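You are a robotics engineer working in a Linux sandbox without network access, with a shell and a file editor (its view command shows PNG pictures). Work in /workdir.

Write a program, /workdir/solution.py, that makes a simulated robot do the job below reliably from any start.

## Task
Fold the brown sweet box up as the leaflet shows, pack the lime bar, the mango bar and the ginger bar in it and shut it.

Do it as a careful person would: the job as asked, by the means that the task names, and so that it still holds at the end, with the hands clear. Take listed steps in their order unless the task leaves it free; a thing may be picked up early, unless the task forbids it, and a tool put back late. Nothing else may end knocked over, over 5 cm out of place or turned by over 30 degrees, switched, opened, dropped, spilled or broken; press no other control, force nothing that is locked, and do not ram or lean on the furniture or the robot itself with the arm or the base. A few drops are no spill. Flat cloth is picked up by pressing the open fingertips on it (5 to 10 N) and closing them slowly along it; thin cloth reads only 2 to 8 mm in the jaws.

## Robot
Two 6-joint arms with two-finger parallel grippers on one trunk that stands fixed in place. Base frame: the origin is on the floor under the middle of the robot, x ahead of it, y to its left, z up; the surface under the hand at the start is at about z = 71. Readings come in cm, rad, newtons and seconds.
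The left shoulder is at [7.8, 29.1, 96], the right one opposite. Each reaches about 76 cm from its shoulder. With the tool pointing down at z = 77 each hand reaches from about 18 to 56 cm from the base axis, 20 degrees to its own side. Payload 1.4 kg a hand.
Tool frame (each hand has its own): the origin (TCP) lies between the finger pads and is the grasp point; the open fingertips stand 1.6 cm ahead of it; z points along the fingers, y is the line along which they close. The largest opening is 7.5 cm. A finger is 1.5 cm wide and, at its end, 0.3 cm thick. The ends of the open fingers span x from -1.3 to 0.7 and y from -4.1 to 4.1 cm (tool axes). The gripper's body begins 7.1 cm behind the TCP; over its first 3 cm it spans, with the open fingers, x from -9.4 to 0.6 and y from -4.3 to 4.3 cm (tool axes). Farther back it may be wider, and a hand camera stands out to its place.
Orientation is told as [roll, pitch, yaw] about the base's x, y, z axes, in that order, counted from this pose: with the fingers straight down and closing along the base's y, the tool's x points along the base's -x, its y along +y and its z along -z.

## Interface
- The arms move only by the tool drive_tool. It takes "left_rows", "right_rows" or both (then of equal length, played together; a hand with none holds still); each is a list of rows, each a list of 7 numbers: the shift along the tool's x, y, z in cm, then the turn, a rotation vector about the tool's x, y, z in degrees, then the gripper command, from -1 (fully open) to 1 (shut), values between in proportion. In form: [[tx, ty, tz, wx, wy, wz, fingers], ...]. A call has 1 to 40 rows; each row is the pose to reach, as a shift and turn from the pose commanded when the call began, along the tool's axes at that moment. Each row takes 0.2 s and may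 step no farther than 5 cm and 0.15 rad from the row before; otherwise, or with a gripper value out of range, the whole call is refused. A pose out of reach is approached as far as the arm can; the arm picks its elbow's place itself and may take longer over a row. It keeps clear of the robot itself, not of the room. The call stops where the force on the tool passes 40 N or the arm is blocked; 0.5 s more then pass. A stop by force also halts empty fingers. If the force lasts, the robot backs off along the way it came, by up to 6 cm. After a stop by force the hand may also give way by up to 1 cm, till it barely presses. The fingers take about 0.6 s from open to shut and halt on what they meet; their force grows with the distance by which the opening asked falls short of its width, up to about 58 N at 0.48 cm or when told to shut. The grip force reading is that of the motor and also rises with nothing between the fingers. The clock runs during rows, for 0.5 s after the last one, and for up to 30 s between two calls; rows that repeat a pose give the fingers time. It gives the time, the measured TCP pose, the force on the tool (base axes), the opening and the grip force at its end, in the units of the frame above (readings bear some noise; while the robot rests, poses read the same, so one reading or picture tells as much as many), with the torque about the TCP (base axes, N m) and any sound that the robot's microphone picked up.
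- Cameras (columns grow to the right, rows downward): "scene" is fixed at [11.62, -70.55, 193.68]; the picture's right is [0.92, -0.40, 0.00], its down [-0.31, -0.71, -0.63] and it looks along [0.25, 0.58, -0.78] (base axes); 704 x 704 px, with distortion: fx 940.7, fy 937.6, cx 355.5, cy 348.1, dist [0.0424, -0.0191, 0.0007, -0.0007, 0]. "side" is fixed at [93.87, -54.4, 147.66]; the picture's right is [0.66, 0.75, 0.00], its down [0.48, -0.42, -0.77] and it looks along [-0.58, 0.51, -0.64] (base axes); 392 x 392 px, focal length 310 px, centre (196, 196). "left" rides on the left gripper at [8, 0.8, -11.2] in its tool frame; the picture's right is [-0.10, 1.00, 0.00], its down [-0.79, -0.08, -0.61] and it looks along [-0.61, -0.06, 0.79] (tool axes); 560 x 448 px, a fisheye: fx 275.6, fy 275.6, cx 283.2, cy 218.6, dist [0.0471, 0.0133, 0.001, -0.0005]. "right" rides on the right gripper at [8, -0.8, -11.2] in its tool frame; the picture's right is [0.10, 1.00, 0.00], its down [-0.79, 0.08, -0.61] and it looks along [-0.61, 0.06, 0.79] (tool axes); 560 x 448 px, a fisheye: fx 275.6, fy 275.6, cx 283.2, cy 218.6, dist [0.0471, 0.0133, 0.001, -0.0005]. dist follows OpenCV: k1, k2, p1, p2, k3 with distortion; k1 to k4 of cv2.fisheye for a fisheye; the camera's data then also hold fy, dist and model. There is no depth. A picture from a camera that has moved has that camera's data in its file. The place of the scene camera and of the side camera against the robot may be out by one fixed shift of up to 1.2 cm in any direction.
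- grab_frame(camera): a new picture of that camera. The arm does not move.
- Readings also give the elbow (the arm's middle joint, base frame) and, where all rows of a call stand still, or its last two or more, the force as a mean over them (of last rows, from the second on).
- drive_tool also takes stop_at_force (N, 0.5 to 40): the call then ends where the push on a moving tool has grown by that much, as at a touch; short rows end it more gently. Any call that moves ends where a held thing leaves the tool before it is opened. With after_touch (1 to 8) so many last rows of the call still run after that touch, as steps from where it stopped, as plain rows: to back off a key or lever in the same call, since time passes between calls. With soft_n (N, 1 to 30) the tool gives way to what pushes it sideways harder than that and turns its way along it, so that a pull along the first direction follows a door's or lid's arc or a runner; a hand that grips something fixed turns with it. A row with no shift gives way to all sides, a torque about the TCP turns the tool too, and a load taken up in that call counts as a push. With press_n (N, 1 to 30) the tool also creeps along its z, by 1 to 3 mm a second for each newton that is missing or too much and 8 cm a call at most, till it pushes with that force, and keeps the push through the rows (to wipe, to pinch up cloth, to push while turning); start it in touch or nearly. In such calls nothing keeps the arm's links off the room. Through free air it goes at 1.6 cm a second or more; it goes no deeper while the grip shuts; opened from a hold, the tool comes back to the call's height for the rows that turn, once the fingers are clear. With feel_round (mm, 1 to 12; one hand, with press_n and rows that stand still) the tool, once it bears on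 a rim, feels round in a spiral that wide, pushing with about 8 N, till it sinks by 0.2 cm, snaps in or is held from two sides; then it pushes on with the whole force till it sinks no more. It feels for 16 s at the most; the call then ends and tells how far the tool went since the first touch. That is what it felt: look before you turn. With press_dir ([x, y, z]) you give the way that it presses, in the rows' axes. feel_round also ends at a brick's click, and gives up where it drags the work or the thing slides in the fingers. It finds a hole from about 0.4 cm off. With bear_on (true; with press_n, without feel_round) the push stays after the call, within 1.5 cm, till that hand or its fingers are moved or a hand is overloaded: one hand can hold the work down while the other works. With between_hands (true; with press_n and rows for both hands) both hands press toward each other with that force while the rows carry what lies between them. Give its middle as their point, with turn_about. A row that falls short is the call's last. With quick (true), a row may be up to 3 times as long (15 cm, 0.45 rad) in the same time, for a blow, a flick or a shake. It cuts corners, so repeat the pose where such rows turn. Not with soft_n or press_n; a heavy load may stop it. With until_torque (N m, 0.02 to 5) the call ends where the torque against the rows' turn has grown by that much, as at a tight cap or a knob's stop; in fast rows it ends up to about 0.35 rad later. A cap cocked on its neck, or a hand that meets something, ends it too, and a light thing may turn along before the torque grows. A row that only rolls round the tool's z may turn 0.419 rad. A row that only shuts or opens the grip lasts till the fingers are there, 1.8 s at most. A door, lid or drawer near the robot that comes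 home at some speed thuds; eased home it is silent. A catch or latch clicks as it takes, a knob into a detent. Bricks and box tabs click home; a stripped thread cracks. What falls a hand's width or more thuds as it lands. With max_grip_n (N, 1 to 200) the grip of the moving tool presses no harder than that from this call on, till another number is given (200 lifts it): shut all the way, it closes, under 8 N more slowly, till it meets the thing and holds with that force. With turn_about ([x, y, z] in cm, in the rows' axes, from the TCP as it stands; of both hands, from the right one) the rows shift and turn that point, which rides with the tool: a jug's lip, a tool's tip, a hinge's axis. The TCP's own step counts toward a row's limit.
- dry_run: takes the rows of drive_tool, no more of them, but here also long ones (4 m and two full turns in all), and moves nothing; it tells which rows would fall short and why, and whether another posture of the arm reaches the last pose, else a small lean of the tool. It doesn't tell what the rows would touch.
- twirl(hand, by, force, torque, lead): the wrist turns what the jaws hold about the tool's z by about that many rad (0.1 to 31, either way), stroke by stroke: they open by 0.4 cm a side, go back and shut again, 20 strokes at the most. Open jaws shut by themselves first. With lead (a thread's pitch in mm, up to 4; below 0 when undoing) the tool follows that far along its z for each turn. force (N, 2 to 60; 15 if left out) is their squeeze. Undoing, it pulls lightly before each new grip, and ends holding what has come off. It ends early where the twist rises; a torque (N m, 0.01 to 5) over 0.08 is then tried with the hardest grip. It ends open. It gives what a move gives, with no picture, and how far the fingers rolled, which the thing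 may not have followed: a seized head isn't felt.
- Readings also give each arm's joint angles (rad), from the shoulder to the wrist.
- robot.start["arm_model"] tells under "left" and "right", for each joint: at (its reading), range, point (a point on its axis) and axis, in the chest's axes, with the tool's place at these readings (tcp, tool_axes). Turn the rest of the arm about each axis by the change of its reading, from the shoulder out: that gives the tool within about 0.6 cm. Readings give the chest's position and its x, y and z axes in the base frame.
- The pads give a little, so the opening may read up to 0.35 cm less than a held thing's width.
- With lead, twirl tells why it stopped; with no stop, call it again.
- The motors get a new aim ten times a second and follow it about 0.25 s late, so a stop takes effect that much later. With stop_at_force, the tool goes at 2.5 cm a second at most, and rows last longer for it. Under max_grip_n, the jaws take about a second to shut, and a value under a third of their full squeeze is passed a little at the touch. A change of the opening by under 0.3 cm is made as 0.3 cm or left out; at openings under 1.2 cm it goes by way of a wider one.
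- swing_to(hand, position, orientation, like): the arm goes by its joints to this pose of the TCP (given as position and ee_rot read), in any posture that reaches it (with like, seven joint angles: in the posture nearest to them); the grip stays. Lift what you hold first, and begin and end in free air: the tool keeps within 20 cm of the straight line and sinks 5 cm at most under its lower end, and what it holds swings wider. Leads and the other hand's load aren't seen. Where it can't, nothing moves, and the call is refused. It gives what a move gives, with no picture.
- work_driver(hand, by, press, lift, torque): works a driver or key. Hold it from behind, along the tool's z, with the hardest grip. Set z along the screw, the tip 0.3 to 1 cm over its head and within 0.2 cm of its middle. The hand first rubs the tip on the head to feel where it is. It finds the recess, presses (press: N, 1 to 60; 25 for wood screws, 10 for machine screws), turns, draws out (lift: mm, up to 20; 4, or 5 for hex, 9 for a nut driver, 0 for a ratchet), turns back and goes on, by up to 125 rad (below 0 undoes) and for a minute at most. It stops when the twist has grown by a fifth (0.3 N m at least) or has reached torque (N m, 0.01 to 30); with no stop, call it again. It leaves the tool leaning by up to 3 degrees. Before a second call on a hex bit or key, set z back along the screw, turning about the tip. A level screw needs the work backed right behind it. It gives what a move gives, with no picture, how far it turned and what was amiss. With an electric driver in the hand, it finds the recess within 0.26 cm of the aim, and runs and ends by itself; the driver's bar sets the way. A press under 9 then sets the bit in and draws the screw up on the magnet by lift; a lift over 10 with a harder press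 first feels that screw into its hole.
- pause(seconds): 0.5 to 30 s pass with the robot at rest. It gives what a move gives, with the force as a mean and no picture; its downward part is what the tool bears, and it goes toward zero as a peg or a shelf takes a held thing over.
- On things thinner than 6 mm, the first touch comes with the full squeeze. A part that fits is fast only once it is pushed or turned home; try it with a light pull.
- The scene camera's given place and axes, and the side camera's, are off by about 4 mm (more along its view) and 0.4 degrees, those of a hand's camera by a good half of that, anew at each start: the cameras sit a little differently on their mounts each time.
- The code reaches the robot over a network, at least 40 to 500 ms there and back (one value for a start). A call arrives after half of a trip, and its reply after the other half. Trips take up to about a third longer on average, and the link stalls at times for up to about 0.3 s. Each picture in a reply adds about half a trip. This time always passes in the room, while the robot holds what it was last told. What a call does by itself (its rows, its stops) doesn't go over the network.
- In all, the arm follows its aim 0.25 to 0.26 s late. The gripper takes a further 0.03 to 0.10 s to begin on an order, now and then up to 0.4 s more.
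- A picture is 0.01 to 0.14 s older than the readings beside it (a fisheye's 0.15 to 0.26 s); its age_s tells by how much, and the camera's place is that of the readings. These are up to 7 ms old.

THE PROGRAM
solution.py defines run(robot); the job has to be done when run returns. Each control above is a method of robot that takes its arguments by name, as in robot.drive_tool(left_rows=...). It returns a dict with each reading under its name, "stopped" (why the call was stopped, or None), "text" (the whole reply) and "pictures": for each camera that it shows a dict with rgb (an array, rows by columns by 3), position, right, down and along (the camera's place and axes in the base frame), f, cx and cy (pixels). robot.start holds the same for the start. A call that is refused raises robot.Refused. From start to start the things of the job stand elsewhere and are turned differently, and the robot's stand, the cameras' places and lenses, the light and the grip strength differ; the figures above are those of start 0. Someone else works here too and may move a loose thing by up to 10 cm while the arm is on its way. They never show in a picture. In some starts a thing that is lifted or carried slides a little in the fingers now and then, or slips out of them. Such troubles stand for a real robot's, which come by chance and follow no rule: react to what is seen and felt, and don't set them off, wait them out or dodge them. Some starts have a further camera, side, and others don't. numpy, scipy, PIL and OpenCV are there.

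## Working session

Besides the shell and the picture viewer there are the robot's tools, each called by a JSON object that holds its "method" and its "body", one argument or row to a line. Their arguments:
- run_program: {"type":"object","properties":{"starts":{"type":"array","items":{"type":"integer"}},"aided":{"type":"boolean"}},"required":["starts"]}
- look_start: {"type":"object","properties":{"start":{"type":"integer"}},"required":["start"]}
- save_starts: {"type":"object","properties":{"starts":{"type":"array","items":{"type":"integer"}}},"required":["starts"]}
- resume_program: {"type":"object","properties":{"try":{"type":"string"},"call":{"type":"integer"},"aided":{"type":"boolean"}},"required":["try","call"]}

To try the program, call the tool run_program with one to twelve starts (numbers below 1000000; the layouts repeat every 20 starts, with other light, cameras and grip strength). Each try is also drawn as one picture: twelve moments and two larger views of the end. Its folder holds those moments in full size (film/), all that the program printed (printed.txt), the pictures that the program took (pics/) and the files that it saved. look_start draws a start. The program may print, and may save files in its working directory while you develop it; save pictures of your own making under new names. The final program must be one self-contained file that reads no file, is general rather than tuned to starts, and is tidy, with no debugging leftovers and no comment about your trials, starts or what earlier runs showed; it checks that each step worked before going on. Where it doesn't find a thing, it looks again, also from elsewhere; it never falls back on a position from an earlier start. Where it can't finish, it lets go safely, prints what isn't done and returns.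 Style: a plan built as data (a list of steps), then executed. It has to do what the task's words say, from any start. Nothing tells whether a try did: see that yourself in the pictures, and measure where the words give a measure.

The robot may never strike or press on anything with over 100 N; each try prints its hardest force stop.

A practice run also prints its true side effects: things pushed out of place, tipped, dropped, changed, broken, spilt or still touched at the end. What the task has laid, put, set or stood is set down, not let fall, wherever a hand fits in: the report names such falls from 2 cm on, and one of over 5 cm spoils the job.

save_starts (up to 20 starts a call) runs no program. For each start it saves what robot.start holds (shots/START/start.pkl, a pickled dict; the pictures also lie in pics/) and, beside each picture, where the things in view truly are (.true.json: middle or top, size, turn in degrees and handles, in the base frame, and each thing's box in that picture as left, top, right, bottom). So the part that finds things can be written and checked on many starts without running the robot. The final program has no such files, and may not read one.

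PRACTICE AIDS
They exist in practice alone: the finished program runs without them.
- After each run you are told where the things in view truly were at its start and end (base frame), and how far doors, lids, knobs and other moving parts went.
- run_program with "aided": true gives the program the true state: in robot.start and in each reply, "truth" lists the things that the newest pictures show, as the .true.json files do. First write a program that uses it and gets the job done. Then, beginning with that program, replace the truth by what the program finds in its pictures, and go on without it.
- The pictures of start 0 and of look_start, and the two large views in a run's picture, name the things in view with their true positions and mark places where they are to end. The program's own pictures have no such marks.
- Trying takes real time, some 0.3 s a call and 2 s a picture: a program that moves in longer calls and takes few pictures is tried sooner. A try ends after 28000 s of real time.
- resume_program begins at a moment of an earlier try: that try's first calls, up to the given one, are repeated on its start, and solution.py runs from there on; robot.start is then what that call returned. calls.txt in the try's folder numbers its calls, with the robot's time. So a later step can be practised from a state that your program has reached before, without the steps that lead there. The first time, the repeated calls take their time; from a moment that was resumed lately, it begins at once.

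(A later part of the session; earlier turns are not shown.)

```bash
cd /workdir && wc -l src/*.py dev/*.py
```

```text
    71 src/a_geo.py
   177 src/b_arm.py
   127 src/c_box.py
   220 src/d_fit.py
   135 src/e_world.py
   191 src/f_rig.py
   194 src/h_pliers.py
    64 src/j_slide.py
    83 src/k_ears.py
    78 src/l_front.py
    15 dev/e1.py
    18 dev/e10.py
    28 dev/e11.py
    29 dev/e12.py
    26 dev/e2.py
    14 dev/e3.py
    16 dev/e4.py
    22 dev/e5.py
    25 dev/e6.py
    24 dev/e7.py
    27 dev/e8.py
    13 dev/e9.py
    23 dev/ev.py
    11 dev/guard.py
    91 dev/harness.py
    34 dev/kin.py
     4 dev/lg.py
    30 dev/lib.py
    14 dev/mk.py
    32 dev/mock.py
     1 dev/model.py
    11 dev/pics.py
    20 dev/sheet.py
     6 dev/st.py
    19 dev/t1.py
    14 dev/t10.py
    11 dev/t11.py
    12 dev/t12.py
    22 dev/t2.py
    27 dev/t3.py
    14 dev/t4.py
    11 dev/t5.py
    14 dev/t6.py
    10 dev/t7.py
    10 dev/t8.py
     9 dev/t9.py
    31 dev/util.py
    56 dev/vis0.py
    18 dev/x1.py
    33 dev/x2.py
    30 dev/x3.py
    11 dev/x4.py
     1 dev/x5.py
    18 dev/x6.py
    18 dev/x7.py
    74 dev/xcal.py
    64 dev/xlib.py
  2401 total
```

```bash
cd /workdir && cat src/a_geo.py src/b_arm.py src/c_box.py
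```

```text
"""Folds a mailer box from its flat blank, packs three bars and shuts it.

Lengths are in cm, forces in N, and angles in degrees unless they are joint angles.
"""
import cv2
import numpy as np
from scipy.spatial.transform import Rotation

HANDS = ('left', 'right')
OTHER = {'left': 'right', 'right': 'left'}
EX, EY, EZ = np.eye(3)
DOWN = np.diag([-1.0, 1.0, -1.0])


class Failed(Exception):
    """A step cannot be finished."""


# ---------------------------------------------------------------- geometry

def unit(v):
    v = np.asarray(v, float)
    return v / (np.linalg.norm(v, axis=-1, keepdims=True) + 1e-12)


def cross(a, b):
    a, b = np.asarray(a, float), np.asarray(b, float)
    return a[..., [1, 2, 0]] * b[..., [2, 0, 1]] - a[..., [2, 0, 1]] * b[..., [1, 2, 0]]


def exp_rot(v):
    angle = np.sqrt(v[0] ** 2 + v[1] ** 2 + v[2] ** 2) + 1e-12
    x, y, z = v[0] / angle, v[1] / angle, v[2] / angle
    k = np.array([[0, -z, y], [z, 0, -x], [-y, x, 0]])
    return np.eye(3) + np.sin(angle) * k + (1 - np.cos(angle)) * k @ k


def log_rot(R):
    return Rotation.from_matrix(R).as_rotvec()


def turn(axis, degrees):
    return exp_rot(np.asarray(axis, float) * np.radians(degrees))


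def sin(degrees):
    return np.sin(np.radians(degrees))


def cos(degrees):
    return np.cos(np.radians(degrees))


def heading(v):
    return np.degrees(np.arctan2(v[1], v[0]))


def wrap(degrees):
    return (degrees + 180) % 360 - 180


def frame(z, y):
    """Tool axes with the fingers along z, closing along y."""
    z = unit(z)
    y = unit(np.asarray(y, float) - z * (np.asarray(y, float) @ z))
    return np.column_stack([cross(y, z), y, z])


def leaning(azimuth, tilt, roll):
    """Tool axes with the fingers tilted from straight down toward an azimuth, then rolled."""
    return turn(EZ, azimuth) @ turn(EY, -tilt) @ DOWN @ turn(EZ, roll)


# ---------------------------------------------------------------- the arms

TIP = 1.6
OPEN = 7.5
JOINTS = [0, 1, 3, 4, 5, 6]
WRIST_STOP = 1.44
MOST_BEND = 9.8, 0.31
STIFFNESS = np.array([80, 80, 80, 10, 10, 10.0])
FRICTION = np.radians([0.08, 0.42, 0.3, 0.2, 0.11, 0.11])
SAG = np.radians([0, 0, 0.2, -0.05, 0, 0])
HAND_POINTS = np.array([(x, y, z) for x, z in ((0, 0), (-9.4, -8.7), (1, -8.7)) for y in (-4.3, 4.3)] + [(9.5, 0, -12.5)])
HAND_BALLS = np.array([(-0.5, 0, -1.5, 1.5), (-2.5, 0, -5.5, 3.2), (-1.5, 0, -10.5, 4.5), (-7, 0, -10.5, 4.5),
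                       (4, 0, -12.5, 2), (8, 0, -12.7, 2.2), (-4.45, 0, -14.5, 3.8), (-4.45, 0, -18.2, 3.8)])
LINK_MASSES = np.array([1.47, 0.98, 0.47, 0.4, 0.7])


class Way:
    """A pose of the fingertips, with the opening and the force that they shall exert at a point."""

    def __init__(self, tip, R, gap, force=(0, 0, 0), at=None, straight=True):
        self.tip, self.R, self.gap = np.asarray(tip, float), R, gap
        self.force, self.straight = np.asarray(force, float), straight
        self.at = self.tip if at is None else np.asarray(at, float)

    def moved(self, shift=(0, 0, 0), gap=None, force=None):
        return Way(self.tip + shift, self.R, self.gap if gap is None else gap,
                   self.force if force is None else force, self.at + shift)

    def clearance(self, points):
        """How far points stay from the fingers and the gripper's body."""
        x, y, z = ((points - self.tip) @ self.R).T
        finger = np.max([z, x - 0.6, 0.7 * (z - x - 0.8), np.abs(y) - self.gap / 2 - 0.3 + 0.23 * z,
                         self.gap / 2 - np.abs(y)], 0)
        body = np.max([z + 8.7, x - 1, -x - 9.4, np.abs(y) - 5], 0)
        return np.minimum(finger, body).min(initial=10)

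    def wrench(self):
        return np.r_[self.force, cross(self.at - self.tip, self.force)]


class Arm:
    """Kinematics of one arm. Its errors: 6 joint offsets, 6 of the camera's mount, 4 joints' flex, 3 of its foot."""

    SPREAD = np.r_[0.015, 0.02, 0.02, 0.04, 0.04, 0.04, [0.2] * 3, [0.003] * 3, 0.0007, 0.0007, 0.003, 0.003, 1, 1, 0.5]

    def __init__(self, start, name):
        model, chest = start['arm_model'][name], np.array(start['chest axes']).T
        self.name = name
        self.zero, self.range = np.array(model['at'])[JOINTS], np.array(model['range'])[JOINTS]
        self.points = np.array(model['point'])[JOINTS] @ chest.T + start['chest position']
        self.axes = unit(np.array(model['axis'])[JOINTS] @ chest.T)
        tcp, self.R0 = self.pose_in(start)
        self.tip0 = tcp + TIP * self.R0[:, 2]
        camera = start['pictures'][name]
        u, _, v = np.linalg.svd(np.column_stack([camera['right'], camera['down'], camera['along']]))
        self.mount = self.R0.T @ u @ v, self.R0.T @ (camera['position'] - self.tip0)
        self.errors = np.r_[np.zeros(12), 0.001, 0.001, 0.008, 0.008, np.zeros(3)]
        self.load = np.zeros(6)
        self.read(start)
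        self.command, self.aim, self.gap = self.q.copy(), self.q.copy(), OPEN
        self.drag, self.adrift = np.zeros(6), False

    def pose_in(self, reply):
        R = Rotation.from_euler('xyz', reply[self.name + '_ee_rot']).as_matrix() @ DOWN
        return np.array(reply[self.name + '_position'], float), R

    def read(self, reply):
        if self.name + '_position' in reply:
            tcp, R = self.pose_in(reply)
            self.q = self.solve(tcp + TIP * R[:, 2], R, np.array(reply[self.name + '_joint angles'])[JOINTS], 1)[0]
            self.opening, self.grip = reply[self.name + '_finger_gap'], reply[self.name + '_gripper_force']

    def chain(self, q):
        """The fingertips' place, the tool's axes, and a point and the axis of each joint."""
        R, t, points, axes = np.eye(3), np.zeros(3), [], []
        for point, axis, angle in zip(self.points, self.axes, q - self.zero):
            points.append(R @ point + t)
            axes.append(R @ axis)
            Q = exp_rot(axis * angle)
            R, t = R @ Q, t + R @ (point - Q @ point)
        return R @ self.tip0 + t, R @ self.R0, np.array(points), np.array(axes)

    def jacobian(self, q):
        tip, _, points, axes = self.chain(q)
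        return np.vstack([cross(axes, tip - points).T, axes.T])

    def solve(self, tip, R, q, slack=0.0):
        """Joint angles for a pose, near the given ones, and by how much they miss it."""
        for _ in range(40):
            here, axes_here, points, axes = self.chain(q)
            miss = np.r_[tip - here, 20 * log_rot(R @ axes_here.T)]
            if np.abs(miss).max() < 0.003:
                break
            J = np.vstack([cross(axes, here - points).T, 20 * axes.T])
            step = np.linalg.solve(J.T @ J + 0.3 * np.eye(6), J.T @ miss)
            step *= min(1, 0.4 / (np.abs(step).max() + 1e-9))
            q = np.clip(q + step, self.range[:, 0] - slack, self.range[:, 1] + slack)
        return q, np.linalg.norm(miss)

    def weight(self, q):
        """The torques of the links' weight."""
        tip, R, points, axes = self.chain(q)
        middles = np.vstack([(points[1:5] + points[2:]) / 2, points[5] + 0.27 * (tip - points[5]) - 1.5 * R[:, 0]])
        moments = cross(middles[None] - points[:, None], -0.0981 * EZ) * LINK_MASSES[:, None]
        carried = np.arange(1, 6)[None] >= np.arange(6)[:, None]
        return ((moments * carried[..., None]).sum(1) * axes).sum(1)

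    def offset(self, q, load, errors=None):
        """What the joints truly stand beyond their readings."""
        errors = self.errors if errors is None else errors
        return errors[:6] + np.r_[0, errors[12:16], 0] * (self.weight(q) - load)

    def pose(self, errors=None):
        """Where the fingertips truly are, and the tool's true axes."""
        errors = self.errors if errors is None else errors
        tip, R = self.chain(self.q + self.offset(self.q, self.load, errors))[:2]
        return tip + errors[16:], R

    def aimed(self):
        """The true joint angles that the arm was last sent to, and their pose."""
        true = self.aim + self.offset(self.aim, self.load)
        tip, R = self.chain(true)[:2]
        return true, tip + self.errors[16:], R

    def camera(self, errors):
        tip, R = self.pose(errors)
        return R @ exp_rot(errors[9:12]) @ self.mount[0], tip + R @ (self.mount[1] + errors[6:9])

    def plan(self, way, seed):
        """For a way: the true joint angles, the readings to expect, the torques to exert, and the miss."""
        true, miss = self.solve(way.tip - self.errors[16:], way.R, seed, 0.15)
        J = self.jacobian(true)
        load = 0.01 * J.T @ way.wrench()
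        bent = J @ (load / STIFFNESS)
        load /= max(1, np.linalg.norm(bent[:3]) / MOST_BEND[0], np.linalg.norm(bent[3:]) / MOST_BEND[1])
        return true, true - self.offset(true, load), load, miss

    def balls(self, *postures):
        """The middles and radii of balls that fill the hand, the wrist and the forearm."""
        rows = []
        for q in postures:
            tip, R, points, _ = self.chain(q)
            hand = HAND_BALLS[:, :3] @ R.T + tip
            forearm = points[3] + np.linspace(0, 1, 6)[:, None] * (points[2] - points[3])
            middles = np.vstack([hand, points[4] + 0.5 * (points[4] - hand[-1]), forearm])
            rows.append(np.column_stack([middles + self.errors[16:], np.r_[HAND_BALLS[:, 3], [4] * 7]]))
        return np.vstack(rows)

    def room(self, ways=None):
        """The balls that the arm and its command take up, now or along some ways."""
        if ways is None:
            return self.balls(self.aimed()[0], self.command)
        plans = [self.plan(way, self.seed(way.tip)) for way in ways]
        return self.balls(*(q for true, aim, load, _ in plans for q in (true, aim + load / STIFFNESS)))

    def margin(self, ways, other):
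        """How far the joints stay from their stops, and the arm from the other's balls; below 0 where they do not."""
        least = np.inf
        q = self.seed(ways[0].tip)
        for way in ways:
            q, aim, load, miss = self.plan(way, q)
            command = aim + load / STIFFNESS
            room = np.minimum(np.minimum(aim, command) - self.range[:, 0], self.range[:, 1] - np.maximum(aim, command))
            balls = self.balls(q, command)
            apart = np.linalg.norm(balls[:, None, :3] - other[:, :3], axis=2) - balls[:, None, 3] - other[:, 3]
            least = min(least, room.min() - miss, WRIST_STOP - q[3], (min(aim[2], command[2]) - 0.35) / 2,
                        (balls[:10, 0] - balls[:10, 3]).min() / 40 - 0.35, (apart.min() - 1.0) / 25)
            if least < -0.1:
                break
        return least

    def seed(self, tip):
        """Joint angles with the tool straight down and the arm heading for a point."""
        swing = np.radians(heading(tip - self.points[0])) * self.axes[0, 2]
        return np.array([swing, 0.5, 1.45, 1.2, np.pi / 2, 0])


# ---------------------------------------------------------------- the blank
# Box frame: the origin is the middle of the base, in the middle of the card; y runs toward the lid.

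HALF_CARD = 0.15


def mirrored(points):
    return [(-x, y) for x, y in points[::-1]]


def symmetric(half):
    return half + mirrored(half)


def make_panels():
    """Name: (parent, point on the crease, way out from the crease, outline), all as they lie flat."""
    panels = {'base': (None, (0, 0), (1, 0), symmetric([(8.15, -7.15), (8.15, 7.15)]))}
    for side, sign in (('left', -1), ('right', 1)):
        def outline(points):
            return points if sign > 0 else mirrored(points)
        panels[side + ' side'] = ('base', (sign * 8.15, 0), (sign, 0),
                                  outline([(8.15, -6.85), (12.88, -6.85), (12.88, 6.85), (8.15, 6.85)]))
        panels[side + ' front ear'] = (side + ' side', (sign * 10.55, -6.85), (0, -1), outline(
            [(8.42, -6.85), (8.42, -13.0), (11.8, -13.0), (12.7, -11.0), (12.7, -6.85)]))
        panels[side + ' back ear'] = (side + ' side', (sign * 10.55, 6.85), (0, 1), outline(
            [(12.7, 6.85), (12.7, 10.3), (11.8, 12.2), (8.42, 12.2), (8.42, 6.85)]))
    panels['front wall'] = ('base', (0, -7.15), (0, -1), symmetric([(8.25, -11.85), (8.25, -7.15)]))
    panels['wall top'] = ('front wall', (0, -11.85), (0, -1), symmetric([(7.9, -12.55), (7.9, -11.85)]))
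    panels['inner wall'] = ('wall top', (0, -12.55), (0, -1), symmetric(
        [(2.7, -17.2), (2.9, -17.55), (6.0, -17.55), (6.2, -17.2), (7.6, -17.2), (7.87, -12.55)]))
    panels['back wall'] = ('base', (0, 7.15), (0, 1), symmetric([(8.15, 7.15), (8.15, 11.85)]))
    panels['lid'] = ('back wall', (0, 11.85), (0, 1), symmetric([(7.72, 11.85), (7.72, 25.17)]))
    panels['lid flap'] = ('lid', (0, 25.17), (0, 1), symmetric([(7.2, 25.17), (6.1, 29.1)]))
    wing = [(7.7, 12.5), (8.7, 12.75), (9.7, 13.6), (10.7, 14.9), (11.65, 16.7), (11.65, 23.0), (7.7, 24.5)]
    panels['left lid wing'] = ('lid', (-7.7, 18.55), (-1, 0), mirrored(wing))
    panels['right lid wing'] = ('lid', (7.7, 18.55), (1, 0), wing)
    return panels


class Blank:
    """The panels of the box, their creases and points along their edges."""

    GRID = 0.05
    SLOTS = [[(2.55, -6.85), (2.55, -6.4), (6.3, -6.4), (6.3, -6.85)]]

    def __init__(self):
        panels = make_panels()
        self.names = list(panels)
        self.index = {name: i for i, name in enumerate(self.names)}
        self.parent = [self.index.get(p[0]) for p in panels.values()]
        self.pivot = np.array([(*p[1], 0) for p in panels.values()], float)
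        self.out = np.array([(*p[2], 0) for p in panels.values()], float)
        self.axis = cross(self.out, EZ)
        self.outline = [np.array([(*v, 0) for v in p[3]], float) for p in panels.values()]
        self.below = np.eye(len(panels), dtype=bool)
        for i in range(1, len(panels)):
            self.below[:, i] |= self.below[:, self.parent[i]]
        self.map = np.full((1000, 600), -1, np.int8)
        for i, outline in enumerate(self.outline):
            mask = np.zeros(self.map.shape, np.uint8)
            cv2.fillPoly(mask, [np.round(self.cell(outline)).astype(np.int32)], 1)
            self.map[mask > 0] = i
        self.sample_edges()

    def cell(self, flat):
        return (flat[..., :2] + (15, 19)) / self.GRID

    def panel_at(self, flat):
        c = np.clip(np.round(self.cell(flat)), 0, (599, 999)).astype(int)
        return self.map[c[..., 1], c[..., 0]]

    def sample_edges(self):
        rows = []
        loops = list(enumerate(self.outline))
        loops += [(0, np.array([(*v, 0) for v in s])) for s in self.SLOTS + [mirrored(s) for s in self.SLOTS]]
        edge = 0
        for i, loop in loops:
            for a, b in zip(loop, np.roll(loop, -1, 0)):
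                length = np.linalg.norm(b - a)
                edge += 1
                if length < 0.9:
                    continue
                count = max(1, int((length - 0.4) / 0.5))
                normal = cross(unit(b - a), EZ)
                for s in 0.2 + (np.arange(count) + 0.5) / count * (length - 0.4):
                    p = a + s * (b - a) / length
                    beyond = self.panel_at(p + 0.12 * normal)
                    crease = i > 0 and beyond == self.parent[i]
                    if crease or beyond in (-1, i) or self.parent[beyond] != i:
                        rows.append((*p, *normal, i, edge, crease))
        rows = np.array(rows, float)
        self.points, self.normals = rows[:, :3], rows[:, 3:6]
        self.owner, self.edge, self.crease = rows[:, 6].astype(int), rows[:, 7].astype(int), rows[:, 8] > 0

    def fold(self, R0, t0, angles):
        """Rotation and shift of each panel, from where it lies in the flat blank."""
        R, t = [R0], [t0]
        for i in range(1, len(self.names)):
            Q, j = turn(self.axis[i], angles[i]), self.parent[i]
            R.append(R[j] @ Q)
            t.append(t[j] + R[j] @ (self.pivot[i] - Q @ self.pivot[i]))
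        return np.array(R), np.array(t)

    def depth(self, R, t, points, skip):
        """How far ahead of each point the ray from the origin to it first meets a panel."""
        eyes = -np.einsum('kji,kj->ki', R, t)[:, None]
        local = (points[None] - t[:, None]) @ R
        across = eyes[..., 2] - local[..., 2]
        s = (eyes[..., 2] / np.where(np.abs(across) < 1e-6, 1e-6, across)).clip(-1, 9)
        number = np.arange(len(R))[:, None]
        hit = (self.panel_at(eyes + s[..., None] * (local - eyes)) == number) & (s > 0) & (number != skip)
        return np.where(hit, (1 - s) * np.linalg.norm(points, axis=1), -np.inf).max(0)


BLANK = Blank()

# The flaps that are raised from the table: length, length of the crease, and half span and middle of the edge's grip.
FLAPS = {
    'left side': (4.73, 13.7, 2.5, 0),
    'right side': (4.73, 13.7, 2.5, 0),
    'inner wall': (4.65, 15.7, 1.2, 0),
    'left lid wing': (3.95, 12, 1.6, 0.8),
    'right lid wing': (3.95, 12, 1.6, -0.8),
    'lid flap': (3.93, 14.4, 2.5, 0),
}
```

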